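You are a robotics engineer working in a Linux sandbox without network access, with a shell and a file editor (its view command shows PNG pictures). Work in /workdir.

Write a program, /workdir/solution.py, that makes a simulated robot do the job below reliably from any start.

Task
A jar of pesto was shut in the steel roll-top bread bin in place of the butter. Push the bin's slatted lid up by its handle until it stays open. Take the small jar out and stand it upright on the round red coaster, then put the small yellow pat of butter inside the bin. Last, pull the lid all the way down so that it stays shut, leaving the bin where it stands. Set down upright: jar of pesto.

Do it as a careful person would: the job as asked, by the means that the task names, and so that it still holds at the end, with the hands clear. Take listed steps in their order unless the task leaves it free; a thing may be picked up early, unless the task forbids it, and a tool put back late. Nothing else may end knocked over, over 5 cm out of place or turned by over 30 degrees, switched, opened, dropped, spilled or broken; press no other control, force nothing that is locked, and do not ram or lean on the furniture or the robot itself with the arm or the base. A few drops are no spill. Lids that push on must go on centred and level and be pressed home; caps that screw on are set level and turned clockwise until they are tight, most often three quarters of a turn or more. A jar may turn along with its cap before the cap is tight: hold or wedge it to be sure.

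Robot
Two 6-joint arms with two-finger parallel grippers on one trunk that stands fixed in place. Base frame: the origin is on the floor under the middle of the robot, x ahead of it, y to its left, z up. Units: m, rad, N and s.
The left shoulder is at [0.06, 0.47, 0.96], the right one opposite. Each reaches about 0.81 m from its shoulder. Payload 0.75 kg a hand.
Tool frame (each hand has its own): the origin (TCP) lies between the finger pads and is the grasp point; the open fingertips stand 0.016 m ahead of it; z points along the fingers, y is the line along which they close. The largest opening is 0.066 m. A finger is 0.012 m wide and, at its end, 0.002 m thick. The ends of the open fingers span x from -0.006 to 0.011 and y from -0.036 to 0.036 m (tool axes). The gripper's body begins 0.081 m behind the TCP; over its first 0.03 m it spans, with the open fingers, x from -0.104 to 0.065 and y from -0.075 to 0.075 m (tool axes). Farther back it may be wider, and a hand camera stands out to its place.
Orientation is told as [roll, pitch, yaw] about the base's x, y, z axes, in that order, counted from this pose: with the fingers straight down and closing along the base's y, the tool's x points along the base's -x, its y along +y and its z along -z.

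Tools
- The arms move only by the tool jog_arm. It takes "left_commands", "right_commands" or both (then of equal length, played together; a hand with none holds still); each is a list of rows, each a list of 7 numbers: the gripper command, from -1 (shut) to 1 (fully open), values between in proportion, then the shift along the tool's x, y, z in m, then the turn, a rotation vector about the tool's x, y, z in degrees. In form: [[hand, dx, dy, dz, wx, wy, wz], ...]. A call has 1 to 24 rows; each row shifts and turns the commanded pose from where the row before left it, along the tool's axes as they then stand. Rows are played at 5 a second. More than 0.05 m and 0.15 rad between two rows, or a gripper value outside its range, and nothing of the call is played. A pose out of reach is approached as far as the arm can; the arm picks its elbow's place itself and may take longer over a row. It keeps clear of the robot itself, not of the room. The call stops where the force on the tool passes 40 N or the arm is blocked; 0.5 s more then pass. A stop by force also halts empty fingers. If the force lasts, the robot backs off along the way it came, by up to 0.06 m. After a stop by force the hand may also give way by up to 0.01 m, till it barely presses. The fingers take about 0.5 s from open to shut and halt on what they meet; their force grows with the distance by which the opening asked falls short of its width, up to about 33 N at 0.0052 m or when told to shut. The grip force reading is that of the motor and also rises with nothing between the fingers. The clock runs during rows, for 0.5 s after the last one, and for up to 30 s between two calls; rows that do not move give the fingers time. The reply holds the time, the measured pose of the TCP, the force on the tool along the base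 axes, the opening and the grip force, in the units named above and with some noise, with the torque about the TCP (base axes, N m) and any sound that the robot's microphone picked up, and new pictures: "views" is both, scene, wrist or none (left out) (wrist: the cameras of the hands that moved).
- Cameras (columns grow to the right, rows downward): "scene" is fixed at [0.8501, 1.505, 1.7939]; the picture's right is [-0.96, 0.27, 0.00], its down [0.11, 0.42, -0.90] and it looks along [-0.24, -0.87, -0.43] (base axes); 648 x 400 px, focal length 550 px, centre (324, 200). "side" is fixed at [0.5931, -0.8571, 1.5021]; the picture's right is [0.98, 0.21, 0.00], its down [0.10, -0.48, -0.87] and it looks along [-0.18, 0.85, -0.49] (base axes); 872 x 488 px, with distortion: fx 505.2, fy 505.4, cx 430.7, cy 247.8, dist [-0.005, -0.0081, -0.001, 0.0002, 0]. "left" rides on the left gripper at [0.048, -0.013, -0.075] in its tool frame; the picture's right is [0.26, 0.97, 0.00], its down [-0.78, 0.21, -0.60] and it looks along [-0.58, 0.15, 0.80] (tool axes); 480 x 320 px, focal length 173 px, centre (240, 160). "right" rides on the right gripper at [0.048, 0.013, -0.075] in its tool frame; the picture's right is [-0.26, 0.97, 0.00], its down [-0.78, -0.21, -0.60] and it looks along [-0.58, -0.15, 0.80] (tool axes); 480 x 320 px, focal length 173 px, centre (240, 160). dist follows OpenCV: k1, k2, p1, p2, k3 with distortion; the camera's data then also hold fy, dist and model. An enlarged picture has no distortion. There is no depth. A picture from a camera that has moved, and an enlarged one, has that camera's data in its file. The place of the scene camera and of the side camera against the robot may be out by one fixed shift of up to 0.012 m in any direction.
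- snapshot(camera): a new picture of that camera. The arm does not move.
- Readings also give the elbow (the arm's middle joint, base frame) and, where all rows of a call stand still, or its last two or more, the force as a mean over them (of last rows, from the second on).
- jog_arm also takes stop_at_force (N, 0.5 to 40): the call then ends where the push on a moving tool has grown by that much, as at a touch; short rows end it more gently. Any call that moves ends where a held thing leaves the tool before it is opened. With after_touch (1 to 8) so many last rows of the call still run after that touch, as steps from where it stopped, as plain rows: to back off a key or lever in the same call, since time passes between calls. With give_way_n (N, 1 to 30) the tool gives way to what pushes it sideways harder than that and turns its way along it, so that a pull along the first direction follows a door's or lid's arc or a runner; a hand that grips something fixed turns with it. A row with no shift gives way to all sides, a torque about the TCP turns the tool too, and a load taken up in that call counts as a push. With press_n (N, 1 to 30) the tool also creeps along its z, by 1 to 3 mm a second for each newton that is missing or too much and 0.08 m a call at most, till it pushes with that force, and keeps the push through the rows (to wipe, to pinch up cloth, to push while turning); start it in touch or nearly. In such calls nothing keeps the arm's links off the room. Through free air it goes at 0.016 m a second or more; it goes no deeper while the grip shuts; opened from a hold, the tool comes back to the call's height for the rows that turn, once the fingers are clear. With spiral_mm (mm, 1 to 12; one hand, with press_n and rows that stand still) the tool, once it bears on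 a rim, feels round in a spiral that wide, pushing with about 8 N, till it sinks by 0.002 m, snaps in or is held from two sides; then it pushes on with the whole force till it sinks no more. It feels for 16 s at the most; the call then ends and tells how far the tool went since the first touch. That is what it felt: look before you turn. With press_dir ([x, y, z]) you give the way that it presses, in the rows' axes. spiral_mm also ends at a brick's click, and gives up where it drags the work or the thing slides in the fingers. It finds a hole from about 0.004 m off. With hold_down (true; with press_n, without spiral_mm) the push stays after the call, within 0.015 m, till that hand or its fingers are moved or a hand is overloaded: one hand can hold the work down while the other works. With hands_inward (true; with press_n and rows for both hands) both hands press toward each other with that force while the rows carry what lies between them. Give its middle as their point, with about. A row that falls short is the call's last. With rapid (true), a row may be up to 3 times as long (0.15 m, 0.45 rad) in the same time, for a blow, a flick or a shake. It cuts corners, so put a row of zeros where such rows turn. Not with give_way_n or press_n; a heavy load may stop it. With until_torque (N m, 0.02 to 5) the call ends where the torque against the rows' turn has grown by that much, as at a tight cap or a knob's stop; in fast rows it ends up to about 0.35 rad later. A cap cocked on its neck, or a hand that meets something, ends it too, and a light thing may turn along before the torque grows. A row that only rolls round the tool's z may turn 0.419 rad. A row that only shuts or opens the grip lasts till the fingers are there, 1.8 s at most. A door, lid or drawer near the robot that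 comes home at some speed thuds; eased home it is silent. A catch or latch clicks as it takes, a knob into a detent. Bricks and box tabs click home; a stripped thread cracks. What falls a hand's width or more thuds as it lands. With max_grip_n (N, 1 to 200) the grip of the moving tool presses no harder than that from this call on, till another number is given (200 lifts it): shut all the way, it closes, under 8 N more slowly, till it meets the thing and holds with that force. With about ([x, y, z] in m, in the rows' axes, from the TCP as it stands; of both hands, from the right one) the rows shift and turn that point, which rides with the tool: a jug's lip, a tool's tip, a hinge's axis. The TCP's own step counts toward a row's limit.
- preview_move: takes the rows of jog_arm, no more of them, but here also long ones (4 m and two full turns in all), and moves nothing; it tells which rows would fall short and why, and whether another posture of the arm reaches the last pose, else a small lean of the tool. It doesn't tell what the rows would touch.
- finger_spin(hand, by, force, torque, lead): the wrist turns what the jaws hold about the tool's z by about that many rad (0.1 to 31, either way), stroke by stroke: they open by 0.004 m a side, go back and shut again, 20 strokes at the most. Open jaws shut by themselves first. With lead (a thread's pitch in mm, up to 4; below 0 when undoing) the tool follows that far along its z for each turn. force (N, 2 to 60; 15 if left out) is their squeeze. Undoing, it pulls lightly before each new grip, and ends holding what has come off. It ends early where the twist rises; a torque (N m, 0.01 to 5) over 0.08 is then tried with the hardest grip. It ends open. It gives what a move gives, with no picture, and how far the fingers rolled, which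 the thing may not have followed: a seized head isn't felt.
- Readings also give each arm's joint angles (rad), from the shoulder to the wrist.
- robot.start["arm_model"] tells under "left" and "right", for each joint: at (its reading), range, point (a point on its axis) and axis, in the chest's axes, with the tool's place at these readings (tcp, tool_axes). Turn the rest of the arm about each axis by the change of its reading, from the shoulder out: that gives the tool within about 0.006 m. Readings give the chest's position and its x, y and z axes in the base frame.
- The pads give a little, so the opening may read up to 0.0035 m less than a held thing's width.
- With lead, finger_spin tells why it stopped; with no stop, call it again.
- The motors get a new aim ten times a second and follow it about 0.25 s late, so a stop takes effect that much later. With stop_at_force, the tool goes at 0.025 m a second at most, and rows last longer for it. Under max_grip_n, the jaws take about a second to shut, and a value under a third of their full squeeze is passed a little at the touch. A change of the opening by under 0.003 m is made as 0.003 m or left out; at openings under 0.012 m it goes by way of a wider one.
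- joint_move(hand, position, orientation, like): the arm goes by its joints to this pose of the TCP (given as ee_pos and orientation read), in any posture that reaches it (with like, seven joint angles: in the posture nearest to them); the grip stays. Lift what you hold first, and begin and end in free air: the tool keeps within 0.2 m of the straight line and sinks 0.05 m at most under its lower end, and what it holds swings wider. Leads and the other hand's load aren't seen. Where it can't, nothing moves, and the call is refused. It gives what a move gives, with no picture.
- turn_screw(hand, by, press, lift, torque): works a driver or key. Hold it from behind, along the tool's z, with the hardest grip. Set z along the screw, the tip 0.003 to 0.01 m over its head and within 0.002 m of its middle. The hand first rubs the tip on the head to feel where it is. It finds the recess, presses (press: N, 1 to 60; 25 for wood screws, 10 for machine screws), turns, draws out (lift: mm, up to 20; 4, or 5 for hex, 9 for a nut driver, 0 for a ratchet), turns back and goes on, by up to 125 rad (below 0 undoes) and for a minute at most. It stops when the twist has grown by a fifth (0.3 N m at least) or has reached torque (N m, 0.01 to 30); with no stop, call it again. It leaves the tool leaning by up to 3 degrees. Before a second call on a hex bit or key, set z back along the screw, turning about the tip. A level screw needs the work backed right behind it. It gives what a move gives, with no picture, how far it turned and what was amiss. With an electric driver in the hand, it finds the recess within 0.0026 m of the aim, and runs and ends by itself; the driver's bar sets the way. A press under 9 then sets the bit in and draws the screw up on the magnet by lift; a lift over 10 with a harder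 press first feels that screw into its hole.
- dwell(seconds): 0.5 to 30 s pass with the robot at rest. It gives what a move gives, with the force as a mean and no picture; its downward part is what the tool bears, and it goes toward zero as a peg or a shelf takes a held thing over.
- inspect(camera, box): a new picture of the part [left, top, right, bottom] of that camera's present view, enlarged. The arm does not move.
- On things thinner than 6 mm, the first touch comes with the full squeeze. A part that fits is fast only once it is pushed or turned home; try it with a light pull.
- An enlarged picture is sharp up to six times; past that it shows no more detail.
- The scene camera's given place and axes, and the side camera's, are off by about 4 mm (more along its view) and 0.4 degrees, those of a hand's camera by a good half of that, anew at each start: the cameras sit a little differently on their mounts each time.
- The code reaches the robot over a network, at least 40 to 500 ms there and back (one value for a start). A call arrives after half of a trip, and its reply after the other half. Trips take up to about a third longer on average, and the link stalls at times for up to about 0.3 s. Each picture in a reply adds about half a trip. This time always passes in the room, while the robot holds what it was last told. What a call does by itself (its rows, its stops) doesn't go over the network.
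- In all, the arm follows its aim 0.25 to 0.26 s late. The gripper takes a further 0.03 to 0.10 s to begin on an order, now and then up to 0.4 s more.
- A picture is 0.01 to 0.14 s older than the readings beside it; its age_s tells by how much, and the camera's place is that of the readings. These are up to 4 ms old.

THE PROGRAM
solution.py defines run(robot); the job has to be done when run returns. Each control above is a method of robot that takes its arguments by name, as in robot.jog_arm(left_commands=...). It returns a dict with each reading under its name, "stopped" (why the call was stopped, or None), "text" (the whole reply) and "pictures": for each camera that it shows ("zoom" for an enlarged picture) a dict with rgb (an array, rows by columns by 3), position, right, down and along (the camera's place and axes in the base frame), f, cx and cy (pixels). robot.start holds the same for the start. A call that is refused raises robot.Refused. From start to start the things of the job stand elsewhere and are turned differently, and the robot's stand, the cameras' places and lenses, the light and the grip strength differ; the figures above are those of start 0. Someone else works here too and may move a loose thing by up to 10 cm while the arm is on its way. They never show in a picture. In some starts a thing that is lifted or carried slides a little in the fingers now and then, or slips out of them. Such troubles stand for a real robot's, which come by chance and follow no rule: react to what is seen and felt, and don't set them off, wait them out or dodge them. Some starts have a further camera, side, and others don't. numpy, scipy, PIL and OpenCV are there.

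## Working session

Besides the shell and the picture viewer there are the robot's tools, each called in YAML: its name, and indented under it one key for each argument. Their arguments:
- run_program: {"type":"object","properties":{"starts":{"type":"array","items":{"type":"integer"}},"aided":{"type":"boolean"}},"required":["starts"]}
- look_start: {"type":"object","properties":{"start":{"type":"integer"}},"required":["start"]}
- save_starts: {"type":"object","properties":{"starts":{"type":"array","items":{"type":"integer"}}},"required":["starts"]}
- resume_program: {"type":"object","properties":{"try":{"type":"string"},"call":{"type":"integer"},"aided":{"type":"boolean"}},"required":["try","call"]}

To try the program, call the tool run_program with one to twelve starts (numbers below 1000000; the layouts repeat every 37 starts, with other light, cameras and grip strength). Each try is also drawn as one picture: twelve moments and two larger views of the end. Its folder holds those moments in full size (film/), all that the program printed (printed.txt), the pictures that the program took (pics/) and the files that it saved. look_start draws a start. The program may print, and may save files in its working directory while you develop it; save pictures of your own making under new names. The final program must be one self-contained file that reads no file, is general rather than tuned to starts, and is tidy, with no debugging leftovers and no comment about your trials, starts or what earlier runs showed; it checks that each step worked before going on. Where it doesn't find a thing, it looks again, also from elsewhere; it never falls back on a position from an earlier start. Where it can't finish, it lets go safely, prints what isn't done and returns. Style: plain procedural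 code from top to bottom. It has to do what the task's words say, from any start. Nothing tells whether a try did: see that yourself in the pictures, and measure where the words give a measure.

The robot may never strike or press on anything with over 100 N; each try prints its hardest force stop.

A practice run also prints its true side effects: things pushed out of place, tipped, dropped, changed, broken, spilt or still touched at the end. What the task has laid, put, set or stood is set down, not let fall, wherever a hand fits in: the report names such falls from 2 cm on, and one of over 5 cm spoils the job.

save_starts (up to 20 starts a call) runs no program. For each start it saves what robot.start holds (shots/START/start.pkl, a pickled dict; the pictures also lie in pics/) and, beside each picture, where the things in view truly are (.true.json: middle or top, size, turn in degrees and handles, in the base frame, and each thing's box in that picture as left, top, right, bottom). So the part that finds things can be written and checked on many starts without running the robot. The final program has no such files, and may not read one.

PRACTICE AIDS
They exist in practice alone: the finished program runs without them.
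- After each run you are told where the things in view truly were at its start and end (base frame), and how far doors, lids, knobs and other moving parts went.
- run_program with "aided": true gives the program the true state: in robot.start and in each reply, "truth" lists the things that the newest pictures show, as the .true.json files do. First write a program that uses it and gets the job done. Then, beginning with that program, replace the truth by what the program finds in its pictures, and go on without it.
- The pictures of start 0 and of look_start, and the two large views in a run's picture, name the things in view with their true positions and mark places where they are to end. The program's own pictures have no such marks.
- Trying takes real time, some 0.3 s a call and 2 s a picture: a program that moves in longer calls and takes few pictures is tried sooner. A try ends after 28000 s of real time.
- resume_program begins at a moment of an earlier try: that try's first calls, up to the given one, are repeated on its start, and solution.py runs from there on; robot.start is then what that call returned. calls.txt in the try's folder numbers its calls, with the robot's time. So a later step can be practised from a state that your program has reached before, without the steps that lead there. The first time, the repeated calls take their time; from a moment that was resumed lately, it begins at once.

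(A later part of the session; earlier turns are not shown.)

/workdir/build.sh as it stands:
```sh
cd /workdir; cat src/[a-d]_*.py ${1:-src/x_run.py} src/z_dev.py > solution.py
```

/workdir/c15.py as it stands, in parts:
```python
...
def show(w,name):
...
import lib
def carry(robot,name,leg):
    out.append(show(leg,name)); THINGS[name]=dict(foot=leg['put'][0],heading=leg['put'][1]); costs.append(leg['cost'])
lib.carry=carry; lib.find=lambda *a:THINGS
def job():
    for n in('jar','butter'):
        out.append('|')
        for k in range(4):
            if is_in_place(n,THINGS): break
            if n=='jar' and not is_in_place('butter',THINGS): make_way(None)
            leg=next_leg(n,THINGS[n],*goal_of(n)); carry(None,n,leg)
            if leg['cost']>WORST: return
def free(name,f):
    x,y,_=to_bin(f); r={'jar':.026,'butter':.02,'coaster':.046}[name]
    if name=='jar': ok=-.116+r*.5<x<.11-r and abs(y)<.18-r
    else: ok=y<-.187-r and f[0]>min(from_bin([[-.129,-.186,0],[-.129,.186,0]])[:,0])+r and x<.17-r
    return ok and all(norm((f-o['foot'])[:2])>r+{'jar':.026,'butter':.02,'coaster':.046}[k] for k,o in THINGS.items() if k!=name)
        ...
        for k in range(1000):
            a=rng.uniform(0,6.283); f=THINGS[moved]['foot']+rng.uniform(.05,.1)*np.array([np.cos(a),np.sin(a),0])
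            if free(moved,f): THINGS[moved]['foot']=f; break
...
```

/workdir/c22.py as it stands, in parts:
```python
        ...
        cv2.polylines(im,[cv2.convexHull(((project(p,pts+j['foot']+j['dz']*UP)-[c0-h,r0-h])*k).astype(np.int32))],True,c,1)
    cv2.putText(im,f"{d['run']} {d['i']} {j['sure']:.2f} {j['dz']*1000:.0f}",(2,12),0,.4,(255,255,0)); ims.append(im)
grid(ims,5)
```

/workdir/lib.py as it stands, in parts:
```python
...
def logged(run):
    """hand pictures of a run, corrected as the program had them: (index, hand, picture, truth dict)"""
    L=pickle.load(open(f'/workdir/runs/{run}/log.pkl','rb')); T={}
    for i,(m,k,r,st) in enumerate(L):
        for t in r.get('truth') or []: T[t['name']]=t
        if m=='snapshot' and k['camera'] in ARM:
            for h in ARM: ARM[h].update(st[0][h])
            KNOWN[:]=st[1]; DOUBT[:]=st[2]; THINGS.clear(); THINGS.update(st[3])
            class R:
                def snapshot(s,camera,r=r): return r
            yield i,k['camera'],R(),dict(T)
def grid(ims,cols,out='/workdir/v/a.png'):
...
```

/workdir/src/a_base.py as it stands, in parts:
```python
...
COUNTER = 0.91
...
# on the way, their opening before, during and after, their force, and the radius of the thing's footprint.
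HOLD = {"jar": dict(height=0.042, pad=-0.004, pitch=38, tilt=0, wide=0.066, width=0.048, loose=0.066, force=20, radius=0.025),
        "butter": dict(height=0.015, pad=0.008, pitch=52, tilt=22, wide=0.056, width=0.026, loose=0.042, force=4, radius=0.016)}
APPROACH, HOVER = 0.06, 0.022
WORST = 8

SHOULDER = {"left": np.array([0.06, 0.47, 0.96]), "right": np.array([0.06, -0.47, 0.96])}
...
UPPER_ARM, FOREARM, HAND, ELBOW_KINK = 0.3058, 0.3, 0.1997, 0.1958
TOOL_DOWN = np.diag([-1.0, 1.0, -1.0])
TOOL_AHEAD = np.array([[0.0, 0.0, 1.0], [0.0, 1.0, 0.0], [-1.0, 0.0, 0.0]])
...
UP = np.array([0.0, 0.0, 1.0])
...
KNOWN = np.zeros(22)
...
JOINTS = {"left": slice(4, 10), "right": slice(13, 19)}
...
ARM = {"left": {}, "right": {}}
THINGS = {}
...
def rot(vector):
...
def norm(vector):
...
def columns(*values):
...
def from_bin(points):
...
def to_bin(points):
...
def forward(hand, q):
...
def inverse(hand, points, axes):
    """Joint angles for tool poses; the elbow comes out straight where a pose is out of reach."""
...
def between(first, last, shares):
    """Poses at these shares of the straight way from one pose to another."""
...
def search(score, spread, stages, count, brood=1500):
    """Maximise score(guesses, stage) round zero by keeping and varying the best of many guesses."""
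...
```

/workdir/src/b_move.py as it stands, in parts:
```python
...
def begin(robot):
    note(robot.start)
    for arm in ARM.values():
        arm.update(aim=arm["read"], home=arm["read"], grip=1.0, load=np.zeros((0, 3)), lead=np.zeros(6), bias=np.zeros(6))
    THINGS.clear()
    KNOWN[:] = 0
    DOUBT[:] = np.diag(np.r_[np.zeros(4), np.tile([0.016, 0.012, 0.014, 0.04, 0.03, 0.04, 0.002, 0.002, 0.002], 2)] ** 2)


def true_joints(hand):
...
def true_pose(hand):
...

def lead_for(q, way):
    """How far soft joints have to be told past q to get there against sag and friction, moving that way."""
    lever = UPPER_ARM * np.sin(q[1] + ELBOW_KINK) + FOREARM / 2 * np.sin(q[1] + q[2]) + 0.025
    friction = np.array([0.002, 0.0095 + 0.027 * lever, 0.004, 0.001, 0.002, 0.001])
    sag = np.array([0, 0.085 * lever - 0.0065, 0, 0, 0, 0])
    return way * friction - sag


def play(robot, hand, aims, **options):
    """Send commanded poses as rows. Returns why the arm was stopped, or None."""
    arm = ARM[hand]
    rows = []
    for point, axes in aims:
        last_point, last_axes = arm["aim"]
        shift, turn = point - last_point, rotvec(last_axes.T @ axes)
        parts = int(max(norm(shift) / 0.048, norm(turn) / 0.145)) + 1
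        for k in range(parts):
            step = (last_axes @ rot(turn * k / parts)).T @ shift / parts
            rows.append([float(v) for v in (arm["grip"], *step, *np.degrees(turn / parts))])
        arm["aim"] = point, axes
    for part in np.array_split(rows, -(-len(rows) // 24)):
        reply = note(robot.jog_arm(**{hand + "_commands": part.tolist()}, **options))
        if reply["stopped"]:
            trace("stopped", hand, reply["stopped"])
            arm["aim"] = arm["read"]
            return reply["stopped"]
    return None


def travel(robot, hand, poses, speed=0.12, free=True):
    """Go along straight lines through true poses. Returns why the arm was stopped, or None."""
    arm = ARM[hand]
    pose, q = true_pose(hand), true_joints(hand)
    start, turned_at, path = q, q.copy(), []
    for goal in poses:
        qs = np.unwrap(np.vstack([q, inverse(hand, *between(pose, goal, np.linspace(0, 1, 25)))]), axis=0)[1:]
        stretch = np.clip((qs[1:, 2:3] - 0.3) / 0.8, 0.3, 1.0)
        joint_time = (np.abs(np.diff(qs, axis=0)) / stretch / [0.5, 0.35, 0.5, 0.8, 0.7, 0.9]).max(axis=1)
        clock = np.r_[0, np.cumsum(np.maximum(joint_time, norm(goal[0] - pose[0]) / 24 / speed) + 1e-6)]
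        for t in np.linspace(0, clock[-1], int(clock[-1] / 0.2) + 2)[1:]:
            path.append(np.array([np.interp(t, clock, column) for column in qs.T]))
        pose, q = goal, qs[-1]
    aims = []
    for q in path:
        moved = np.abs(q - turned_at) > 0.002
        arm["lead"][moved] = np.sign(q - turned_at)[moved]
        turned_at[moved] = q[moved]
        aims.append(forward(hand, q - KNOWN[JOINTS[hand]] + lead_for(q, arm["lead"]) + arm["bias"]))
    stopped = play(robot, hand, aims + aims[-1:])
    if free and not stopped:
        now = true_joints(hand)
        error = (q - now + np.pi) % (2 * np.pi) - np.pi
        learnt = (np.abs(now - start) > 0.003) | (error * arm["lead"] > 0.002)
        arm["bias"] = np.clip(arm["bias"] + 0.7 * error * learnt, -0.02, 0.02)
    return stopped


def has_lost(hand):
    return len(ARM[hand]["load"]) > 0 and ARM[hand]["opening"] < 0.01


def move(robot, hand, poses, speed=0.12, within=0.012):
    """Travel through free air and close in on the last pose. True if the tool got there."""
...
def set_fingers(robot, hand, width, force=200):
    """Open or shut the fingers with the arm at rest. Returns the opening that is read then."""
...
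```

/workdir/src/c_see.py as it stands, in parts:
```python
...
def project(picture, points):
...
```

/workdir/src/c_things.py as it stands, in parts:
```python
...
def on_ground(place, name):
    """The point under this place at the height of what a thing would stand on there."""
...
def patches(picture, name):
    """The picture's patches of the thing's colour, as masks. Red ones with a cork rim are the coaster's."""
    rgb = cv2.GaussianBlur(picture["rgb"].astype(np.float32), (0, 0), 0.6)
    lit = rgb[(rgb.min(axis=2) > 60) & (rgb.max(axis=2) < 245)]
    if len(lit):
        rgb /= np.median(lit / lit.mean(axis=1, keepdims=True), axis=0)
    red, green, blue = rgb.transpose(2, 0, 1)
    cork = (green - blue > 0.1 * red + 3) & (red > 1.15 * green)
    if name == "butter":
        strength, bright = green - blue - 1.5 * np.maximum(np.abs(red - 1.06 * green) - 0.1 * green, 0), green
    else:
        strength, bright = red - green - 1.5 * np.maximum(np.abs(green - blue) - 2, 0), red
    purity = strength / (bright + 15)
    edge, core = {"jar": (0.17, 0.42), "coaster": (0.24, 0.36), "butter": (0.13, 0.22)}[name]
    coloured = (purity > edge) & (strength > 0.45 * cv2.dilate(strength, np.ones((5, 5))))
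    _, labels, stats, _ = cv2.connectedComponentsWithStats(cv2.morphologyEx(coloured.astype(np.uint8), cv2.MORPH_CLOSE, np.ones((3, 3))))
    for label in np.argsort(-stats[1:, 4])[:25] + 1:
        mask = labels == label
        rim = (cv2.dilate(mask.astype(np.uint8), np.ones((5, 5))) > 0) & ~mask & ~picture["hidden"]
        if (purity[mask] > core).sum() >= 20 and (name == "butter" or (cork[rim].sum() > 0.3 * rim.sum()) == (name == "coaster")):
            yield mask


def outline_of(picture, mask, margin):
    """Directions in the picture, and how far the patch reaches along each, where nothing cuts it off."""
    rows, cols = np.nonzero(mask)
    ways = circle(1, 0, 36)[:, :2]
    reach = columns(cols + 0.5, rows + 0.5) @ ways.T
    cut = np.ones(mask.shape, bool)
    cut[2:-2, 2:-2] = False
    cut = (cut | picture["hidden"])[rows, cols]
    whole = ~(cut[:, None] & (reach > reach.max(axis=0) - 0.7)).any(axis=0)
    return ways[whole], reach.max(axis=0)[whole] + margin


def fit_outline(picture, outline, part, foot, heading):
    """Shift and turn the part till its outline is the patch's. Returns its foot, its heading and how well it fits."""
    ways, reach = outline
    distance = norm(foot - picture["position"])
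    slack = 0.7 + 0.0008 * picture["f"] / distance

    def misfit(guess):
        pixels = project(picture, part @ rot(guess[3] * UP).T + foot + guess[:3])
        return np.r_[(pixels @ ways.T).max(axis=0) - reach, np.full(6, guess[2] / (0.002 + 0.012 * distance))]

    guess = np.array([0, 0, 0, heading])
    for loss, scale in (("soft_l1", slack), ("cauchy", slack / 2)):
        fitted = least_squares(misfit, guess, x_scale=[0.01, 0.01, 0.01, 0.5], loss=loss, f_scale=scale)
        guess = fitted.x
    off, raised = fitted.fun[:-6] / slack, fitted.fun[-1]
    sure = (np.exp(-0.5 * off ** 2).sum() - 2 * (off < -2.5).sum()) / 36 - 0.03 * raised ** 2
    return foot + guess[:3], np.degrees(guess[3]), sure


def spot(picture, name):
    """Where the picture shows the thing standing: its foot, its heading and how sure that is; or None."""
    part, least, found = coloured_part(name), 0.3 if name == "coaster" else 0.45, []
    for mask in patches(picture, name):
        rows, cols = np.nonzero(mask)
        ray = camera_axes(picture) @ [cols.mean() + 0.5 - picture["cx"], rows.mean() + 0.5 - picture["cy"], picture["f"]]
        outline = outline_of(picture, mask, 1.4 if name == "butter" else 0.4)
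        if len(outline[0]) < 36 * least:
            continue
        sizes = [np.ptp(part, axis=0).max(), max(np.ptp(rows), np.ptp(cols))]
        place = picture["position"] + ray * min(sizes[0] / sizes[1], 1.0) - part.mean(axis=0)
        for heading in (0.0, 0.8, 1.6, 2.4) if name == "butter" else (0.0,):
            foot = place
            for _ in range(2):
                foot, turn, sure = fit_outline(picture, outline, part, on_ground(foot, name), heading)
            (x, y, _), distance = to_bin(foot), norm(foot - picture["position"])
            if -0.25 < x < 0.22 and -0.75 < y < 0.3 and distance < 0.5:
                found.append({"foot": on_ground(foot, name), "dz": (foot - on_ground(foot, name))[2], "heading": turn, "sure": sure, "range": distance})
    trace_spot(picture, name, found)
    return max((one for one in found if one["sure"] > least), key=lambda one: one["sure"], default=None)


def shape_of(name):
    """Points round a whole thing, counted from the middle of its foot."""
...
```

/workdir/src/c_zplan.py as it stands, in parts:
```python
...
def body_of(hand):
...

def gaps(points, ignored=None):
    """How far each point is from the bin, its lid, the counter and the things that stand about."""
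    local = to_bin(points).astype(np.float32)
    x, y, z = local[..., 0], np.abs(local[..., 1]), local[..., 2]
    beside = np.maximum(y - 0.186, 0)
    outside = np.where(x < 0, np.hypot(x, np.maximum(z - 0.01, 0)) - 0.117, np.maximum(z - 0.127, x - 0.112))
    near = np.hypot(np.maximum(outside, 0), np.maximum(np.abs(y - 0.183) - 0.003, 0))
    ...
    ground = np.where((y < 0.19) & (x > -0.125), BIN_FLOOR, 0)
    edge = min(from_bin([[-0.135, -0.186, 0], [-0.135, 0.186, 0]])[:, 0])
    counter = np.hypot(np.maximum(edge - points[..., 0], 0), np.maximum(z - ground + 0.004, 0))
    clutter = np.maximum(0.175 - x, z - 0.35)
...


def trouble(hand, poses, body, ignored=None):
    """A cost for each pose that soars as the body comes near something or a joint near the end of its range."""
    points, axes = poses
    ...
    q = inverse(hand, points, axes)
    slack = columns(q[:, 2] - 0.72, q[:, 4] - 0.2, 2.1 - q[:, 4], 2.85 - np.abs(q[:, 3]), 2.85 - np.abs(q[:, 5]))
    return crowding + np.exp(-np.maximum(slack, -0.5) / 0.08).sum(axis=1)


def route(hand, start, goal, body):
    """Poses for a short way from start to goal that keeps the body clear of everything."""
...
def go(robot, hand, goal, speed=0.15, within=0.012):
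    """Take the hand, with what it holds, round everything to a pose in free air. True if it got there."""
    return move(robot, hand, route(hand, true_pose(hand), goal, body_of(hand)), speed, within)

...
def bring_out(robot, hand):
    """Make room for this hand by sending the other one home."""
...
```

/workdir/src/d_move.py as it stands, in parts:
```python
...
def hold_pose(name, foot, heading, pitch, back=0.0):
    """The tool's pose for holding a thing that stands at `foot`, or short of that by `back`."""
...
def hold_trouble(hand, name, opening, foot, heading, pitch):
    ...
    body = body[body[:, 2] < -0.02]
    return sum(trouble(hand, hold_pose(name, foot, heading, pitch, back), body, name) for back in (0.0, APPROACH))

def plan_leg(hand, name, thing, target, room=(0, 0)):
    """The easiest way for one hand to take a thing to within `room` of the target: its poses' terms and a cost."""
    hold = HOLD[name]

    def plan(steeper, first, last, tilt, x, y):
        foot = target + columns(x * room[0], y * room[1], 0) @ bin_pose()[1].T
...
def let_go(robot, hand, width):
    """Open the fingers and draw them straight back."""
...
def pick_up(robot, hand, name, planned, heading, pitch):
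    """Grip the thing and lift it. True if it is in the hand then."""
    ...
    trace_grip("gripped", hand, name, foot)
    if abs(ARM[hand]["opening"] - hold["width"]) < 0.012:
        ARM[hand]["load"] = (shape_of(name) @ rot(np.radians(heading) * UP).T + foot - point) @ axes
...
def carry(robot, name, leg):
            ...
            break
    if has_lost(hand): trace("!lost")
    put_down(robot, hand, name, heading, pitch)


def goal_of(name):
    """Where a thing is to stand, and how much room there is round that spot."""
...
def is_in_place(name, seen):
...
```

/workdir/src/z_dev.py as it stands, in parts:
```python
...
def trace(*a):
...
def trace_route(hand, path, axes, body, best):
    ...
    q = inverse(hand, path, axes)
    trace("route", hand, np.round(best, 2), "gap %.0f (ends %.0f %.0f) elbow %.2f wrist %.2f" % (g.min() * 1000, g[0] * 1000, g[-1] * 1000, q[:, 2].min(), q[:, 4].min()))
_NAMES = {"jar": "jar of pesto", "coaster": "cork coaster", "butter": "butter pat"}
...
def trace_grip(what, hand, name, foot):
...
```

```bash
cd /workdir && python - <<'EOF'
p='src/a_base.py'; s=open(p).read()
s=s.replace('APPROACH, HOVER = 0.06, 0.022\n','APPROACH, LIFT, HOVER = 0.06, 0.011, 0.016\n')
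s=s.replace('''TOOL_DOWN = ''','''JOINT_RANGE = np.array([[-3.0, -1.75, 0.15, -2.95, 0.0, -2.95], [3.0, 1.2, 3.05, 2.95, 2.19, 2.95]])
TOOL_DOWN = ''',1)
open(p,'w').write(s)

p='src/b_move.py'; s=open(p).read()
s=s.replace('''            arm["aim"] = arm["read"]
            return reply["stopped"]
''','''            arm["aim"] = arm["read"]
            return reply["stopped"]
        if "out of reach" in reply["text"]:
            trace("stopped", hand, "short")
            arm["aim"] = aim_for(hand, true_joints(hand))
            return "out of reach"
''')
s=s.replace('''def lead_for(q, way):
    """How far soft joints have to be told past q to get there against sag and friction, moving that way."""
''','''def aim_for(hand, q):
    """The pose that the soft joints have to be told to get to q against sag and friction, going the way they go now."""
''').replace('''    return way * friction - sag
''','''    return forward(hand, q - KNOWN[JOINTS[hand]] + ARM[hand]["way"] * friction - sag + ARM[hand]["bias"])
''').replace('''aims.append(forward(hand, q - KNOWN[JOINTS[hand]] + lead_for(q, arm["lead"]) + arm["bias"]))''','aims.append(aim_for(hand, q))').replace('arm["lead"]','arm["way"]').replace('lead=np.zeros(6)','way=np.zeros(6)')
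s=s.replace('''    aims = []
    for q in path:''','''    if (path < np.minimum(JOINT_RANGE[0], start - 0.02)).any() or (path > np.maximum(JOINT_RANGE[1], start + 0.02)).any():
        trace("stopped", hand, "range")
        return "out of reach"
    aims = []
    for q in path:''')
s=s.replace('''def has_lost(hand):
    return len(ARM[hand]["load"]) > 0 and ARM[hand]["opening"] < 0.01


''','''def has_slipped(hand):
    return len(ARM[hand]["load"]) > 0 and ARM[hand]["opening"] < ARM[hand]["held"] - 0.004


''').replace('''        if has_lost(hand):
            return False''','''        if has_slipped(hand):
            return False''')
open(p,'w').write(s)

p='src/c_zplan.py'; s=open(p).read()
s=s.replace('''    edge = min(from_bin([[-0.135, -0.186, 0], [-0.135, 0.186, 0]])[:, 0])
    counter = np.hypot(np.maximum(edge - points[..., 0], 0)''','''    counter = np.hypot(np.maximum(counter_edge() - points[..., 0], 0)''')
s=s.replace('''def gaps(''','''def counter_edge():
    return min(from_bin([[-0.135, -0.186, 0], [-0.135, 0.186, 0]])[:, 0])


def gaps(''')
s=s.replace('''    slack = columns(q[:, 2] - 0.72, q[:, 4] - 0.2, 2.1 - q[:, 4], 2.85 - np.abs(q[:, 3]), 2.85 - np.abs(q[:, 5]))''','''    slack = columns(q[:, 2] - 0.72, q[:, 4] - 0.22, 2.1 - q[:, 4], 2.4 - np.abs(q[:, 3]), 2.7 - np.abs(q[:, 5]))''')
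a=s.index('def route('); b=s.index('def go(')
s=s[:a]+'''def route(hand, start, goal):
    """Poses for a short way from start to goal that keeps clear of everything, and a load low and over the counter."""
    shares, body, loaded = np.linspace(0, 1, 31), body_of(hand), len(ARM[hand]["load"]) > 0
    straight, axes = between(start, goal, shares)
    tents = np.array([np.interp(shares, [0, 0.3, 0.7, 1], np.eye(4)[k]) for k in (1, 2)]).T

    def poses(guesses):
        detours = (tents @ guesses.reshape(-1, 2, 4)).reshape(-1, 4)
        count = len(detours) // len(shares)
        return np.tile(straight, (count, 1)) + detours[:, :3], np.tile(axes, (count, 1, 1)) @ rot(np.outer(detours[:, 3], [0, 1, 0]))

    def score(guesses, stage):
        points, turns = poses(guesses)
        costs = trouble(hand, (points, turns), body) + 0.075
        if loaded:
            costs += 2 * (points[:, 2] - COUNTER) + 5 * np.clip(counter_edge() + 0.02 - points[:, 0], 0, 0.04)
        costs, points, q = (part.reshape(len(guesses), len(shares), -1) for part in (costs, points, inverse(hand, points, turns)))
        steps = np.linalg.norm(np.diff(points, axis=1), axis=2, keepdims=True) + 0.002
        swerve = 0.1 * (np.diff(q, axis=1) ** 2).sum(axis=(1, 2)) + (0.2 if loaded else 0.05) * (guesses[:, 3::4] ** 2).sum(axis=1)
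        return -((costs[:, 1:] + costs[:, :-1]) * steps).sum(axis=(1, 2)) - swerve

    if trouble(hand, (straight, axes), body).max() < 0.05:
        return [goal]
    best, fit = search(score, np.tile([0.15, 0.15, 0.15, 0.35], 2), range(10), 400, 100)
    points, turns = poses(best)
    trace_route(hand, points, turns, body, best)
    return [(points[9], turns[9]), (points[21], turns[21]), goal]


'''+s[b:]
s=s.replace('route(hand, true_pose(hand), goal, body_of(hand))','route(hand, true_pose(hand), goal)')
open(p,'w').write(s)

p='src/d_move.py'; s=open(p).read()
s=s.replace('''    return sum(trouble(hand, hold_pose(name, foot, heading, pitch, back), body, name) for back in (0.0, APPROACH))''','''    return sum(trouble(hand, hold_pose(name, foot + up * UP, heading, pitch, back), body, name)
               for up, back in ((0, 0), (LIFT, 0), (0, APPROACH))) / 1.5''')
a=s.index('    if abs(ARM[hand]["opening"] - hold["width"]) < 0.012:'); b=s.index('def goal_of(')
s=s[:a]+'''    if abs(arm["opening"] - hold["width"]) < 0.012:
        travel(robot, hand, [(point + LIFT * UP, axes)], 0.03)
    if abs(arm["opening"] - hold["width"]) > 0.012:
        let_go(robot, hand, hold["wide"])
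        return False
    arm.update(load=(shape_of(name) @ rot(np.radians(heading) * UP).T + foot - point) @ axes, held=arm["opening"])
    del THINGS[name]
    return True


def place_below(hand, name, pitch):
    """The foot, heading and pitch for putting the held thing straight down, and whether there is room for that."""
    point, axes = true_pose(hand)
    foot, heading = on_ground(point + HOLD[name]["pad"] * axes[:, 2], name), np.degrees(np.arctan2(axes[1, 2], axes[0, 2]))
    solid = foot[0] > counter_edge() + 0.03 and abs(abs(to_bin(foot)[1]) - 0.183) > HOLD[name]["radius"] + 0.005
    return (foot, heading, pitch), solid and hold_trouble(hand, name, HOLD[name]["loose"], foot, np.array([heading]), pitch) < WORST


def put_down(robot, hand, name, foot, heading, pitch):
    """Lower the held thing, if it is still there, till it bears on what is under it; then let go."""
    point, axes = hold_pose(name, foot, heading, pitch)
    first, last = true_pose(hand)[0][2], point[2] - 0.004
    for point[2] in np.linspace(first, last, int(abs(first - last) / 0.008) + 2)[1:]:
        if ARM[hand]["opening"] < 0.01 or travel(robot, hand, [(point, axes)], 0.025, free=False):
            break
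        if true_pose(hand)[0][2] > point[2] + 0.008:
            break
    trace_grip("down", hand, name, foot)
    THINGS[name] = {"foot": foot, "heading": heading, "range": 1.0}
    let_go(robot, hand, HOLD[name]["loose"])


def carry(robot, name, leg):
    """Pick a thing up and put it down as planned. If it slips or the way is barred, put it down where it is."""
    hand, arm, sunk = leg["hand"], ARM[leg["hand"]], 0.0
    trace("!leg", name, hand, "%.1f" % leg["cost"], np.round(leg["take"][1:]), np.round(leg["put"][1:]), np.round(to_bin(leg["put"][0])[:2], 3))
    if not pick_up(robot, hand, name, *leg["take"]):
        trace("!no pick")
        return
    for place in (leg["put"], leg["put"], leg["take"]):
        foot, heading, pitch = place
        if go(robot, hand, hold_pose(name, foot + (HOVER + sunk) * UP, heading, pitch), 0.1, 0.004):
            break
        place, room = place_below(hand, name, pitch)
        trace("!lost", arm["opening"], room, np.round(to_bin(true_pose(hand)[0]), 3))
        if room or arm["opening"] < 0.01:
            break
        if has_slipped(hand):
            sunk = HOLD[name]["height"] / 2
            arm.update(load=arm["load"] - sunk * true_pose(hand)[1][2], held=arm["opening"])
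    put_down(robot, hand, name, *place)


'''+s[b:]
s=s.replace('''    hold = HOLD[name]
    bring_out(robot, hand)
    set_fingers(robot, hand, hold["wide"])''','''    arm, hold = ARM[hand], HOLD[name]
    bring_out(robot, hand)
    set_fingers(robot, hand, hold["wide"])''')
open(p,'w').write(s)

p='src/z_dev.py'; s=open(p).read()
s=s.replace('''elbow %.2f wrist %.2f" % (g.min() * 1000, g[0] * 1000, g[-1] * 1000, q[:, 2].min(), q[:, 4].min()))''','''elbow %.2f wrist %.2f roll %.2f" % (g.min() * 1000, g[0] * 1000, g[-1] * 1000, q[:, 2].min(), q[:, 4].min(), np.abs(q[:, 3]).max()))''')
open(p,'w').write(s)

s=open('c15.py').read()
s=s.replace('''def carry(robot,name,leg):
    out.append(show(leg,name));''','''def rt(h,a,b):
    P=[a]+route(h,a,b); pp=[between(x,y,np.linspace(0,1,20)) for x,y in zip(P,P[1:])]; p=np.vstack([x[0] for x in pp]); A=np.vstack([x[1] for x in pp])
    g=gaps(p[:,None]+body_of(h)@A.transpose(0,2,1)).min(1); q=inverse(h,p,A); v=(p[:,0]<counter_edge()+.01)[1:]@np.linalg.norm(np.diff(p,axis=0),axis=1)
    if g.min()<.005 or np.abs(q[:,3]).max()>2.8 or q[:,2].min()<.6: costs.append(99)
    return '[g%.0f w%.2f r%.1f e%.2f'%(1000*g.min(),q[:,4].min(),np.abs(q[:,3]).max(),q[:,2].min())+(' h%.0f v%.0f]'%(1000*(p[:,2].max()-COUNTER-.042),1000*v) if len(ARM[h]['load']) else ']')
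def carry(robot,name,leg):
    h=leg['hand']; arm=ARM[h]; arm.update(opening=HOLD[name]['wide'],load=np.zeros((0,3))); f,hd,pt=leg['take']
    r1=rt(h,(SHOULDER[h]+[.24,0,.198],TOOL_DOWN),hold_pose(name,*leg['take'],APPROACH)) if name=='jar' else ''
    p,A=hold_pose(name,f,hd,pt); arm.update(opening=HOLD[name]['width'],load=(shape_of(name)@rot(np.radians(hd)*UP).T+f-p)@A); del THINGS[name]
    r2=rt(h,(p+LIFT*UP,A),hold_pose(name,leg['put'][0]+HOVER*UP,*leg['put'][1:]))
    out.append(show(leg,name)+r1+r2);''')
s=s.replace("    for n in('jar','butter'):","    for n in('jar',) if moved=='jar' else ('jar','butter'):")
s=s.replace("a=rng.uniform(0,6.283); f=THINGS[moved]['foot']+rng.uniform(.05,.1)","a=rng.uniform(0,6.283) if i%4==0 else rng.uniform(-2.3,-.7); f=THINGS[moved]['foot']+rng.uniform(.05,.1)")
s=s.replace("if name=='jar': ok=-.116+r*.5<x<.11-r and abs(y)<.18-r","if name=='jar': ok=-.116+r<x<.11-r and abs(y)<.176-r").replace("if is_in_place(n,THINGS): break","if is_in_place(n,THINGS): break")
open('c15.py','w').write(s)
EOF
sh build.sh; export OMP_NUM_THREADS=1; (python c15.py jar 2 $(seq 0 2 36) > p1.txt 2>&1 & python c15.py jar 3 $(seq 1 2 36) > p2.txt 2>&1; wait); cat p1.txt p2.txt | sed 's/ e[01]\.[0-9]* / /g; s/ e2\.[0-9]* / /g' | cut -c1-200
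```

```text
 0 ok  jar [-53  -5] | l 0.9 -12/40 g35 > -23/40 g43 [-87 -80][g18 w0.67 r0.8 e1.50][g15 w0.54 r0.9 h42 v0] r 0.1  20/36 g29 >  42/36 g32 [g19 w0.69 r0.9 e1.28][g15 w0.55 r0.8 h98 v78] 15.8s
 2 ok  jar [ -18 -116] | l 1.5 -21/31 g16 > -10/31 g38 [-87 -80][g21 w0.46 r1.1 e1.40][g15 w0.47 r1.4 h43 v0] r 0.3  26/29 g20 >  -0/29 g26 [g21 w0.59 r1.1 e1.22][g15 w0.60 r1.1 h116 v32] 12.9s
 4 ok  jar [-28 -21] | r 0.2  24/33 g21 >  52/33 g21 [g20 w0.59 r0.9 e1.31][g13 w0.28 r1.2 h136 v39] 4.6s
 6 ok  jar [ -36 -126] | l 1.2 -43/35 g16 > -24/35 g40 [-87 -80][g19 w0.42 r0.5 e1.25][g15 w0.43 r1.0 h34 v0] r 0.1  18/39 g28 >  45/39 g32 [g18 w0.70 r1.0 e1.59][g15 w0.46 r1.2 h114 v39] 14.4s
 8 BAD jar [ 36 -73] | l 11.1 -10/21 g 4 > -12/21 g23 [-87 -80][g23 w0.62 r1.6 e1.46][g1 w0.58 r2.0 h41 v0] 10.3s
10 ok  jar [ -54 -129] | l 1.1 -50/38 g19 > -28/38 g42 [-87 -80][g18 w0.44 r0.1 e1.22][g15 w0.43 r0.8 h56 v0] r 0.1  18/39 g31 >  54/39 g37 [g18 w0.70 r0.9 e1.58][g15 w0.44 r1.0 h99 v93] 13.4s
12 ok  jar [-85  -4] | r 0.7  42/26 g22 >   4/26 g21 [g22 w0.39 r1.1 e1.21][g15 w0.45 r1.5 h107 v0] 4.8s
14 BAD jar [   9 -138] | l 10.2 -33/20 g 4 > -78/20 g 8 [-87 -80][g23 w0.29 r2.2 e1.59][g4 w0.17 r1.9 h143 v264] 10.7s
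16 ok  jar [-85  19] | r 0.1  38/40 g43 >  61/40 g26 [g18 w0.58 r0.5 e1.28][g13 w0.52 r1.0 h82 v27] 4.6s
18 ok  jar [ -77 -117] | l 1.0 -67/40 g24 > -17/40 g43 [-87 -80][g18 w0.56 r0.8 e1.59][g15 w0.47 r0.9 h85 v86] r 0.2  24/34 g24 >  62/34 g34 [g19 w0.72 r1.0 e1.25][g15 w0.41 r1.0 h97 v66] 13.9s
20 ok  jar [-20  20] | r 0.5  30/28 g20 > -12/28 g25 [g21 w0.46 r1.1 e1.24][g13 w0.49 r1.9 h104 v46] 4.2s
22 ok  jar [ -20 -135] | l 3.0 -45/31 g 8 > -79/31 g25 [-87 -80][g20 w0.26 r0.4 e1.33][g9 w0.33 r1.6 h59 v0] r 0.1  17/37 g26 >  54/37 g39 [g18 w0.76 r1.0 e1.58][g14 w0.41 r1.1 h106 v73] 12.0s
24 ok  jar [  -1 -125] | l 2.4 -26/24 g12 > -19/24 g35 [-87 -80][g23 w0.39 r1.7 e1.59][g11 w0.34 r1.7 h46 v0] r 0.2  25/35 g22 >  57/35 g36 [g19 w0.71 r0.9 e1.25][g15 w0.46 r1.2 h117 v21] 13.4s
26 ok  jar [   4 -132] | l 4.7 -30/21 g 8 > -13/21 g34 [-87 -80][g23 w0.33 r2.0 e1.59][g8 w0.27 r2.0 h37 v0] r 0.2  25/36 g22 >  60/36 g37 [g19 w0.72 r0.9 e1.23][g15 w0.46 r1.1 h126 v36] 13.5s
28 ok  jar [ -12 -136] | l 3.0 -38/25 g 8 > -23/25 g36 [-87 -80][g22 w0.27 r1.1 e1.25][g10 w0.34 r1.7 h42 v0] r 0.1  19/37 g30 >  54/37 g39 [g18 w0.67 r1.0 e1.59][g11 w0.48 r1.0 h123 v73] 13.9s
30 ok  jar [ -32 -135] | l 2.3 -30/24 g 9 > -16/24 g20 [-87 -80][g22 w0.36 r1.8 e1.59][g11 w0.32 r1.9 h44 v0] r 0.1  30/40 g28 >  53/40 g31 [g18 w0.67 r0.7 e1.31][g15 w0.53 r0.7 h89 v0] 14.2s
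32 ok  jar [ -6 -39] | l 1.2  -1/26 g17 >   8/26 g11 [g22 w0.66 r1.6 e1.59][g13 w0.60 r1.6 h83 v98] 4.0s
34 ok  jar [ -20 -137] | l 3.5 -55/22 g10 > -17/22 g34 [-87 -80][g23 w0.32 r2.0 e1.59][g5 w0.18 r1.8 h112 v75] r 0.2  25/37 g22 >  54/37 g36 [g18 w0.72 r0.8 e1.23][g14 w0.45 r0.9 h114 v67] 13.4s
36 BAD jar [  25 -125] | r 0.1   8/51 g31 >  -4/56 g34 [ -30 -511][g15 w0.57 r0.4 h10 v0] l 12.0 -25/19 g 3 > -25/19 g31 [ -87 -100][g24 w0.37 r1.5 e1.17][g1 w0.37 r1.8 h34 v0] 9.7s
 1 ok  jar [ -83 -121] | l 1.4 -19/24 g16 > -19/24 g12 [g22 w0.53 r1.7 e1.59][g15 w0.48 r1.7 h102 v0] 4.6s
 3 ok  jar [  -6 -137] | l 5.6 -48/20 g 8 > -39/20 g12 [g23 w0.33 r2.1 e1.59][g5 w0.21 r1.8 h148 v146] 8.5s
 5 ok  jar [ -87 -130] | l 1.2 -67/39 g34 > -14/39 g43 [-87 -80][g18 w0.63 r0.8 e1.43][g15 w0.44 r0.9 h55 v0] r 0.4  25/27 g20 >   5/27 g42 [g22 w0.58 r1.2 e1.25][g15 w0.58 r1.5 h128 v0] 10.9s
 7 ok  jar [ -46 -128] | l 1.2 -46/37 g18 > -22/37 g41 [-87 -80][g19 w0.42 r0.2 e1.22][g15 w0.42 r0.9 h38 v0] r 0.1  17/38 g32 >  47/38 g41 [g18 w0.71 r0.9 e1.58][g13 w0.43 r0.9 h108 v73] 14.3s
 9 ok  jar [ -25 -121] | l 1.5 -23/28 g14 > -17/28 g37 [-87 -80][g21 w0.46 r1.5 e1.59][g15 w0.42 r1.8 h39 v0] r 0.2  27/35 g22 >  64/35 g36 [g19 w0.71 r0.9 e1.24][g15 w0.46 r1.1 h115 v8] 13.4s
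11 BAD jar [ -56 -145] | l 1.4 -65/26 g17 >  -3/26 g11 [g22 w0.51 r1.6 e1.59][g4 w0.31 r1.6 h98 v219] 4.5s
13 BAD jar [ -58 -149] | l 2.9 -65/24 g14 > -26/24 g22 [-87 -80][g22 w0.28 r1.1 e1.19][g2 w0.35 r1.4 h78 v29] r 0.1  15/38 g36 >  57/38 g40 [g18 w0.68 r1.0 e1.59][g15 w0.44 r1.2 h82 v0] 13.1s
15 BAD jar [ -76 -148] | r 1.4 -26/28 g 9 >  47/28 g25 [g19 w1.41 r1.1 e1.20][g0 w0.35 r1.3 h166 v0] 4.8s
17 ok  jar [ -24 -130] | r 0.1  26/54 g33 >  29/58 g36 [ -30 -528][g15 w0.61 r0.3 h12 v0] l 2.4 -53/24 g13 > -12/24 g16 [ -75 -270][g22 w0.36 r2.0 e1.59][g7 w0.18 r1.9 h130 v164] r 0.1  71/41 g40 >  6
19 ok  jar [ -64 -134] | l 1.4 -68/28 g19 > -25/28 g14 [ -75 -300][g21 w0.58 r1.5 e1.59][g15 w0.44 r1.5 h132 v168] r 0.1  68/40 g39 >  57/40 g44 [g18 w0.65 r0.9 e1.59][g15 w0.58 r1.0 h30 v0] 15.1s
21 ok  jar [   3 -131] | l 3.6 -32/22 g 9 > -17/22 g34 [-87 -80][g23 w0.37 r1.4 e1.22][g7 w0.39 r1.6 h38 v0] r 0.1  19/39 g30 >  47/39 g42 [g18 w0.69 r0.9 e1.59][g13 w0.47 r0.9 h119 v69] 13.0s
23 ok  jar [ -55 -124] | l 1.5 -63/28 g20 > -25/28 g13 [ -75 -300][g21 w0.51 r1.5 e1.59][g14 w0.38 r1.5 h116 v150] r 0.1  69/40 g39 >  60/40 g44 [g18 w0.66 r0.9 e1.59][g15 w0.55 r1.1 h24 v0] 14.2s
25 ok  jar [ -77 -146] | l 1.0 -67/43 g23 > -22/43 g45 [-87 -80][g17 w0.56 r0.6 e1.54][g6 w0.35 r0.8 h56 v0] r 0.1  23/37 g24 >  54/37 g39 [g18 w0.77 r0.9 e1.33][g15 w0.43 r1.0 h99 v65] 13.3s
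27 ok  jar [ -26 -127] | l 2.0 -26/27 g11 > -11/27 g33 [-87 -80][g22 w0.39 r1.5 e1.59][g15 w0.35 r1.7 h43 v0] r 0.2  29/36 g21 >  66/36 g37 [g19 w0.65 r0.8 e1.25][g13 w0.49 r1.1 h87 v36] 12.1s
29 BAD jar [  -1 -138] | l 4.8 -47/21 g 6 > -21/21 g21 [g21 w0.40 r2.3 e1.59][g4 w0.15 r2.2 h142 v207] 7.5s
31 ok  jar [ -13 -113] | r 0.8 -17/28 g17 >  55/28 g25 [g21 w1.24 r1.1 e1.01][g7 w0.40 r1.5 h150 v0] 5.1s
33 ok  jar [  -7 -126] | l 2.0 -32/24 g14 > -22/24 g35 [-87 -80][g22 w0.39 r1.2 e1.24][g12 w0.41 r1.5 h40 v0] r 0.1  20/38 g29 >  53/38 g40 [g18 w0.66 r1.0 e1.59][g15 w0.57 r1.0 h92 v72] 14.3s
35 ok  jar [ -46 -127] | l 1.3 -46/42 g16 > -69/42 g23 [-87 -80][g17 w0.44 r0.0 e1.51][g15 w0.38 r0.8 h44 v0] r 0.2  25/37 g22 >  56/37 g38 [g19 w0.72 r0.9 e1.23][g15 w0.45 r1.0 h107 v39] 12.8s
```

```bash
cd /workdir && python - <<'EOF'
p='src/a_base.py'; s=open(p).read()
s=s.replace('pad=-0.004','pad=0.002').replace('WORST = 8','WORST = 15')
open(p,'w').write(s)
p='src/d_move.py'; s=open(p).read()
s=s.replace('''travel(robot, hand, [(point + LIFT * UP, axes)], 0.03)''','''travel(robot, hand, [(point + LIFT * UP - back * axes[:, 2], axes) for back in (0.0, 0.025)], 0.035)''')
open(p,'w').write(s)
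s=open('c15.py').read()
s=s.replace("(p+LIFT*UP,A)","(p+LIFT*UP-.025*A[:,2],A)")
open('c15.py','w').write(s)
s=open('lib.py').read()
s=s.replace("for h in ARM: ARM[h].update(st[0][h])","for h in ARM: ARM[h].update(st[0][h])")
open('lib.py','w').write(s)
EOF
ls runs | grep "^01[123]" | tr '\n' ' ' > /tmp/rl; python c17.py $(cat /tmp/rl); export OMP_NUM_THREADS=1; python c19.py > base19.txt & python c15.py jar 3 $(seq 1 2 36) | sed 's/ e[01]\.[0-9]* / /g; s/ e2\.[0-9]* / /g' | cut -c1-118; wait; cat base19.txt
```

```text
398
 1 ok  jar [ -83 -121] | l 1.1 -17/24 g20 > -20/24 g12 [g26 w0.56 r1.7 e1.59][g14 w0.54 r1.6 h79 v118] 4.4s
 3 ok  jar [  -6 -137] | l 4.3 -48/22 g12 > -39/22 g15 [g27 w0.31 r2.0 e1.59][g8 w0.22 r1.8 h156 v161] 7.9s
 5 ok  jar [ -87 -130] | r 1.4  -2/24 g 9 >  58/24 g21 [g24 w1.10 r1.2 e1.02][g18 w0.39 r1.7 h129 v133] 4.1s
 7 ok  jar [ -46 -128] | r 1.4 -26/26 g10 >  49/26 g25 [g22 w1.34 r1.1 e0.96][g16 w0.41 r1.5 h149 v7] 4.4s
 9 ok  jar [ -25 -121] | l 1.3 -23/31 g15 > -14/31 g42 [-87 -80][g24 w0.48 r1.3 e1.59][g20 w0.46 r1.5 h46 v0] r 0.2  2
11 ok  jar [ -56 -145] | l 1.1 -65/26 g19 >  -3/26 g11 [g26 w0.53 r1.6 e1.59][g18 w0.29 r1.7 h75 v142] 4.3s
13 ok  jar [ -58 -149] | r 2.0 -34/26 g 7 >  62/26 g24 [g22 w1.34 r1.1 e1.12][g13 w0.43 r1.6 h121 v6] 7.6s
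15 ok  jar [ -76 -148] | r 0.8 -22/29 g11 >  52/29 g29 [g21 w1.33 r1.1 e1.30][g11 w0.41 r1.3 h133 v46] 4.1s
17 ok  jar [ -24 -130] | r 0.1  26/54 g33 >  29/58 g36 [ -30 -528][g19 w0.58 r0.3 h12 v0] l 2.2 -55/24 g16 > -12/24 g1
19 ok  jar [ -64 -134] | l 1.3 -66/28 g22 > -25/28 g17 [ -75 -300][g25 w0.55 r1.5 e1.59][g10 w0.37 r1.5 h134 v114] r 0
21 ok  jar [   3 -131] | l 2.5 -32/23 g12 > -10/23 g37 [-87 -80][g27 w0.39 r1.3 e1.23][g20 w0.40 r1.5 h38 v0] r 0.1  2
23 ok  jar [ -55 -124] | l 1.3 -63/27 g21 > -24/27 g17 [ -75 -300][g26 w0.52 r1.6 e1.59][g12 w0.31 r1.6 h133 v86] r 0.
25 ok  jar [ -77 -146] | l 1.0 -67/43 g23 > -22/43 g49 [-87 -80][g21 w0.55 r0.6 e1.56][g20 w0.40 r0.8 h49 v0] r 0.1  2
27 ok  jar [ -26 -127] | l 1.6 -28/34 g12 > -69/34 g31 [-87 -80][g23 w0.40 r0.9 e1.59][g18 w0.40 r1.2 h104 v0] r 0.2  
29 ok  jar [  -1 -138] | l 3.3 -46/22 g 8 > -22/22 g21 [g25 w0.37 r2.3 e1.59][g8 w0.15 r2.2 h108 v180] 7.1s
31 ok  jar [ -13 -113] | r 0.6 -16/30 g17 >  51/30 g29 [g24 w1.26 r1.1 e1.04][g17 w0.41 r1.4 h135 v8] 4.3s
33 ok  jar [  -7 -126] | l 1.6 -31/25 g16 > -23/25 g38 [-87 -80][g26 w0.42 r1.2 e1.25][g20 w0.42 r1.7 h41 v0] r 0.1  2
35 ok  jar [ -46 -127] | l 1.2 -44/43 g18 > -17/43 g49 [-87 -80][g19 w0.46 r0.1 e1.51][g20 w0.41 r1.0 h52 v0] r 0.2  2
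jar near n 50 missed 9 wrong 2 mean [3.2 1.9] sd [3.1 2.5] max [15.1  7.1] sure [0.79 0.85]
jar far n 235 missed 65 wrong 7 mean [-1.8  1.1] sd [4.6 2.1] max [28.1  7.5] sure [0.52 0.91]
coaster near n 8 missed 0 wrong 1 mean [ 4.4 -1.6] sd [0.4 0.2] max [5.4 1.9] sure [0.68 0.69]
coaster far n 148 missed 60 wrong 1 mean [ 1.6 -0. ] sd [3.1 2.4] max [14.2  5.4] sure [0.34 0.65]
coaster under n 153 missed 19 wrong 8 mean [-0.1  1.3] sd [5.6 2.5] max [29.9  8.4] sure [0.36 0.64]
coaster loaded n 10 missed 0 wrong 1 mean [0.6 0.3] sd [4.4 2.9] max [11.5  6.4] sure [0.48 0.83]
butter near n 40 missed 0 wrong 3 mean [4.8 2.8] sd [3.8 3.9] max [13.3 11.5] sure [0.85 0.93]
butter far n 217 missed 11 wrong 7 mean [3.7 1. ] sd [4.5 2.4] max [16.7 12.5] sure [0.68 0.93]
```

```bash
cd /workdir && python - <<'EOF'
import pickle
D=[d for d in pickle.load(open('looks.pkl','rb')) if not(d['run']=='013_start49' and d['i']>45) and not d['loaded'] and not (d['run']=='013_start60' and d['i']>125)]
pickle.dump(D,open('looks.pkl','wb')); print(len(D))
EOF
cp src/c_things.py old/c_things4.py; export OMP_NUM_THREADS=1; python c19.py > base19.txt &
cd /workdir; sleep 2; python - <<'EOF'
p='src/c_things.py'; s=open(p).read()
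s=s.replace('''    """The picture's patches of the thing's colour, as masks. Red ones with a cork rim are the coaster's."""''','''    """The picture's patches of the thing's colour, each with where its outline isn't the thing's own.

    The coaster is told from the jar's cap by its cork rim."""''')
s=s.replace('''        if (purity[mask] > core).sum() >= 20 and (name == "butter" or (cork[rim].sum() > 0.3 * rim.sum()) == (name == "coaster")):
            yield mask
''','''        if (purity[mask] > core).sum() >= 20 and (name != "coaster" or cork[rim].sum() > 0.3 * rim.sum()):
            beside_cork = cv2.dilate((cork & rim).astype(np.uint8), np.ones((5, 5))) > 0
            yield mask, picture["hidden"] | (beside_cork if name == "jar" and cork[rim].sum() > 0.15 * rim.sum() else False)
''')
s=s.replace('''def outline_of(picture, mask, margin):''','''def outline_of(mask, foreign, margin):''').replace('(cut | picture["hidden"])[rows, cols]','(cut | foreign)[rows, cols]')
s=s.replace('for mask in patches(picture, name):','for mask, foreign in patches(picture, name):').replace('outline_of(picture, mask, 1.4','outline_of(mask, foreign, 1.4')
a=s.index('def fit_outline('); b=s.index('def spot(')
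s=s[:a]+'''def fit_outline(picture, outline, part, foot, heading):
    """Shift and turn the part till its outline is the patch's. Returns its foot, its heading and how well it fits."""
    (ways, reach), middle = outline, part.mean(axis=0)
    distance = norm(foot - picture["position"])
    slack = 0.7 + 0.0008 * picture["f"] / distance

    def misfit(guess):
        pixels = project(picture, (part - middle) @ (rot([*guess[4:], 0]) @ rot(guess[3] * UP)).T + middle + foot + guess[:3])
        return np.r_[(pixels @ ways.T).max(axis=0) - reach, guess[4:] / TILT, np.full(6, guess[2] / (0.002 + 0.012 * distance))]

    guess = np.array([0, 0, 0, heading, 0, 0])
    for loss, scale in (("soft_l1", slack), ("cauchy", slack / 2)):
        fitted = least_squares(misfit, guess, x_scale=[0.01, 0.01, 0.01, 0.5, 0.2, 0.2], loss=loss, f_scale=scale)
        guess = fitted.x
    off, raised = fitted.fun[:len(ways)] / slack, fitted.fun[-1]
    sure = (np.exp(-0.5 * off ** 2).sum() - 2 * (off < -2.5).sum()) / 36 - 0.03 * raised ** 2 - 2 * norm(guess[4:]) ** 2
    return foot + guess[:3], np.degrees(guess[3]), sure


TILT = 0.04
'''+s[b:]
open(p,'w').write(s)
EOF
time python c19.py v > new19.txt; wait; cat base19.txt; grep -v "^   " new19.txt; grep "start60" new19.txt
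```

```text
332
jar near n 43 missed 4 wrong 0 mean [3.2 1.9] sd [3.1 2.5] max [15.1  7.1] sure [0.78 0.85]
jar far n 192 missed 38 wrong 0 mean [-1.6  1.1] sd [4.6 2.2] max [28.1  7.5] sure [0.52 0.92]
coaster near n 2 missed 0 wrong 0 mean [ 4.7 -1.7] sd [0.7 0.2] max [5.4 1.9] sure [0.68 0.68]
coaster far n 106 missed 32 wrong 0 mean [1.1 0.3] sd [3.2 2.3] max [14.2  5.4] sure [0.35 0.96]
coaster under n 146 missed 19 wrong 1 mean [-0.1  1.3] sd [5.6 2.5] max [29.9  8.4] sure [0.36 0.65]
butter near n 37 missed 0 wrong 0 mean [4.8 2.8] sd [3.8 3.9] max [13.3 11.5] sure [0.86 0.93]
butter far n 174 missed 11 wrong 0 mean [3.  1.2] sd [4.6 2.6] max [16.7 12.5] sure [0.65 0.94]
jar near n 43 missed 2 wrong 0 mean [3.4 2. ] sd [3.1 2.6] max [15.5  7.5] sure [0.81 0.87]
jar far n 192 missed 31 wrong 0 mean [-0.7  1.1] sd [4.6 2.2] max [28.9  7.5] sure [0.49 0.92]
coaster near n 2 missed 0 wrong 0 mean [ 7.9 -2.3] sd [0.2 0.1] max [8.1 2.4] sure [0.7 0.7]
coaster far n 105 missed 31 wrong 0 mean [2.1 0.3] sd [5.3 2.4] max [33.8  7.2] sure [0.35 0.97]
coaster under n 145 missed 17 wrong 0 mean [-0.1  1.3] sd [5.6 2.5] max [29.7  9.2] sure [0.36 0.67]
butter near n 37 missed 0 wrong 0 mean [3.6 2.7] sd [4.  3.8] max [11.4 11. ] sure [0.91 0.94]
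butter far n 174 missed 11 wrong 0 mean [2.7 1.2] sd [4.5 2.5] max [15.8 10.6] sure [0.68 0.94]
     013_start60 48 0.33 None None
     013_start60 51 0.26 None None
     013_start60 53 0.31 None None
     013_start60 77 0.24 None None
     013_start60 79 0.33 None None
     013_start60 83 0.29 None None
     013_start60 87 0.23 None None
     013_start60 89 0.31 None None
     013_start60 91 0.29 None None
     013_start60 97 0.26 None None
     013_start60 99 0.34 None None
     013_start60 103 0.29 None None
     013_start60 107 0.24 None None
     013_start60 109 0.31 None None
     013_start60 111 0.29 None None
     013_start60 117 0.26 None None
     013_start60 119 0.34 None None
     013_start60 123 0.29 None None
     013_start60 33 0.32 None None
     013_start60 35 0.32 None None
     013_start60 48 0.39 None None
     013_start60 53 0.37 None None
     013_start60 77 0.27 None None
     013_start60 79 0.35 None None
     013_start60 83 0.32 None None
     013_start60 87 0.25 None None
     013_start60 89 0.33 None None
     013_start60 91 0.32 None None
     013_start60 97 0.29 None None
     013_start60 99 0.37 None None
     013_start60 103 0.32 None None
     013_start60 107 0.25 None None
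     013_start60 109 0.34 None None
     013_start60 111 0.32 None None
     013_start60 113 0.37 0.32 [34. -7.]
     013_start60 117 0.29 None None
     013_start60 119 0.37 None None
     013_start60 123 0.32 None None
     013_start60 46 0.37 0.56 [9. 5.]
real	2m30.848s
user	4m9.917s
sys	0m1.904s
```

```bash
cd /workdir && cat > c21.py <<'EOF'
from lib import *
import lib
D=pickle.load(open('looks.pkl','rb')); ims=[]
want=[(a.split(':')[0],int(a.split(':')[1])) for a in sys.argv[1:]]
F=[]
lib.trace_spot=lambda p,n,f:F.append((n,[round(float(x['sure']),2) for x in f]))
for d in D:
    if (d['run'][-2:],d['i']) not in want: continue
    KNOWN[:]=d['known']; THINGS.clear(); THINGS.update(d['things']); p=dict(d['p']); F.clear()
    u=project(p,d['tr']['jar']+.05*UP); c0,r0=np.clip(u,0,[479,319]).astype(int); h=48; k=3
    im=cv2.resize((255*(np.pad(p['rgb'],((h,h),(h,h),(0,0)))[r0:r0+2*h,c0:c0+2*h]/255.)**.8).astype(np.uint8),None,fx=k,fy=k,interpolation=cv2.INTER_NEAREST)
    def draw(m,c):
        cs,_=cv2.findContours(cv2.resize(np.pad(m,h)[r0:r0+2*h,c0:c0+2*h].astype(np.uint8),None,fx=k,fy=k,interpolation=cv2.INTER_NEAREST),cv2.RETR_LIST,cv2.CHAIN_APPROX_NONE)
        cv2.drawContours(im,cs,-1,c,1)
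    n_=[]
    for m,f in patches(p,'jar'):
        draw(f,(0,0,255)); draw(m,(0,255,0)); n_.append(len(outline_of(m,f,0)[0]))
    j=spot(p,'jar')
    print(d['run'],d['i'],F,n_)
    cv2.putText(im,f"{d['run']} {d['i']}",(2,12),0,.45,(255,255,0)); ims.append(im)
grid(ims,4)
EOF
python c21.py 60:46 60:48 60:51 60:53 60:77 60:79 60:83 60:87
```

```text
013_start60 46 [('jar', [0.51])] [20, 1, 36]
013_start60 48 [('jar', [])] [16, 36]
013_start60 51 [('jar', [])] [0]
013_start60 53 [('jar', [0.34])] [19, 0]
013_start60 77 [('jar', [])] [15, 0]
013_start60 79 [('jar', [])] [13, 0, 19]
013_start60 83 [('jar', [])] [14]
013_start60 87 [('jar', [])] [11, 0]
```

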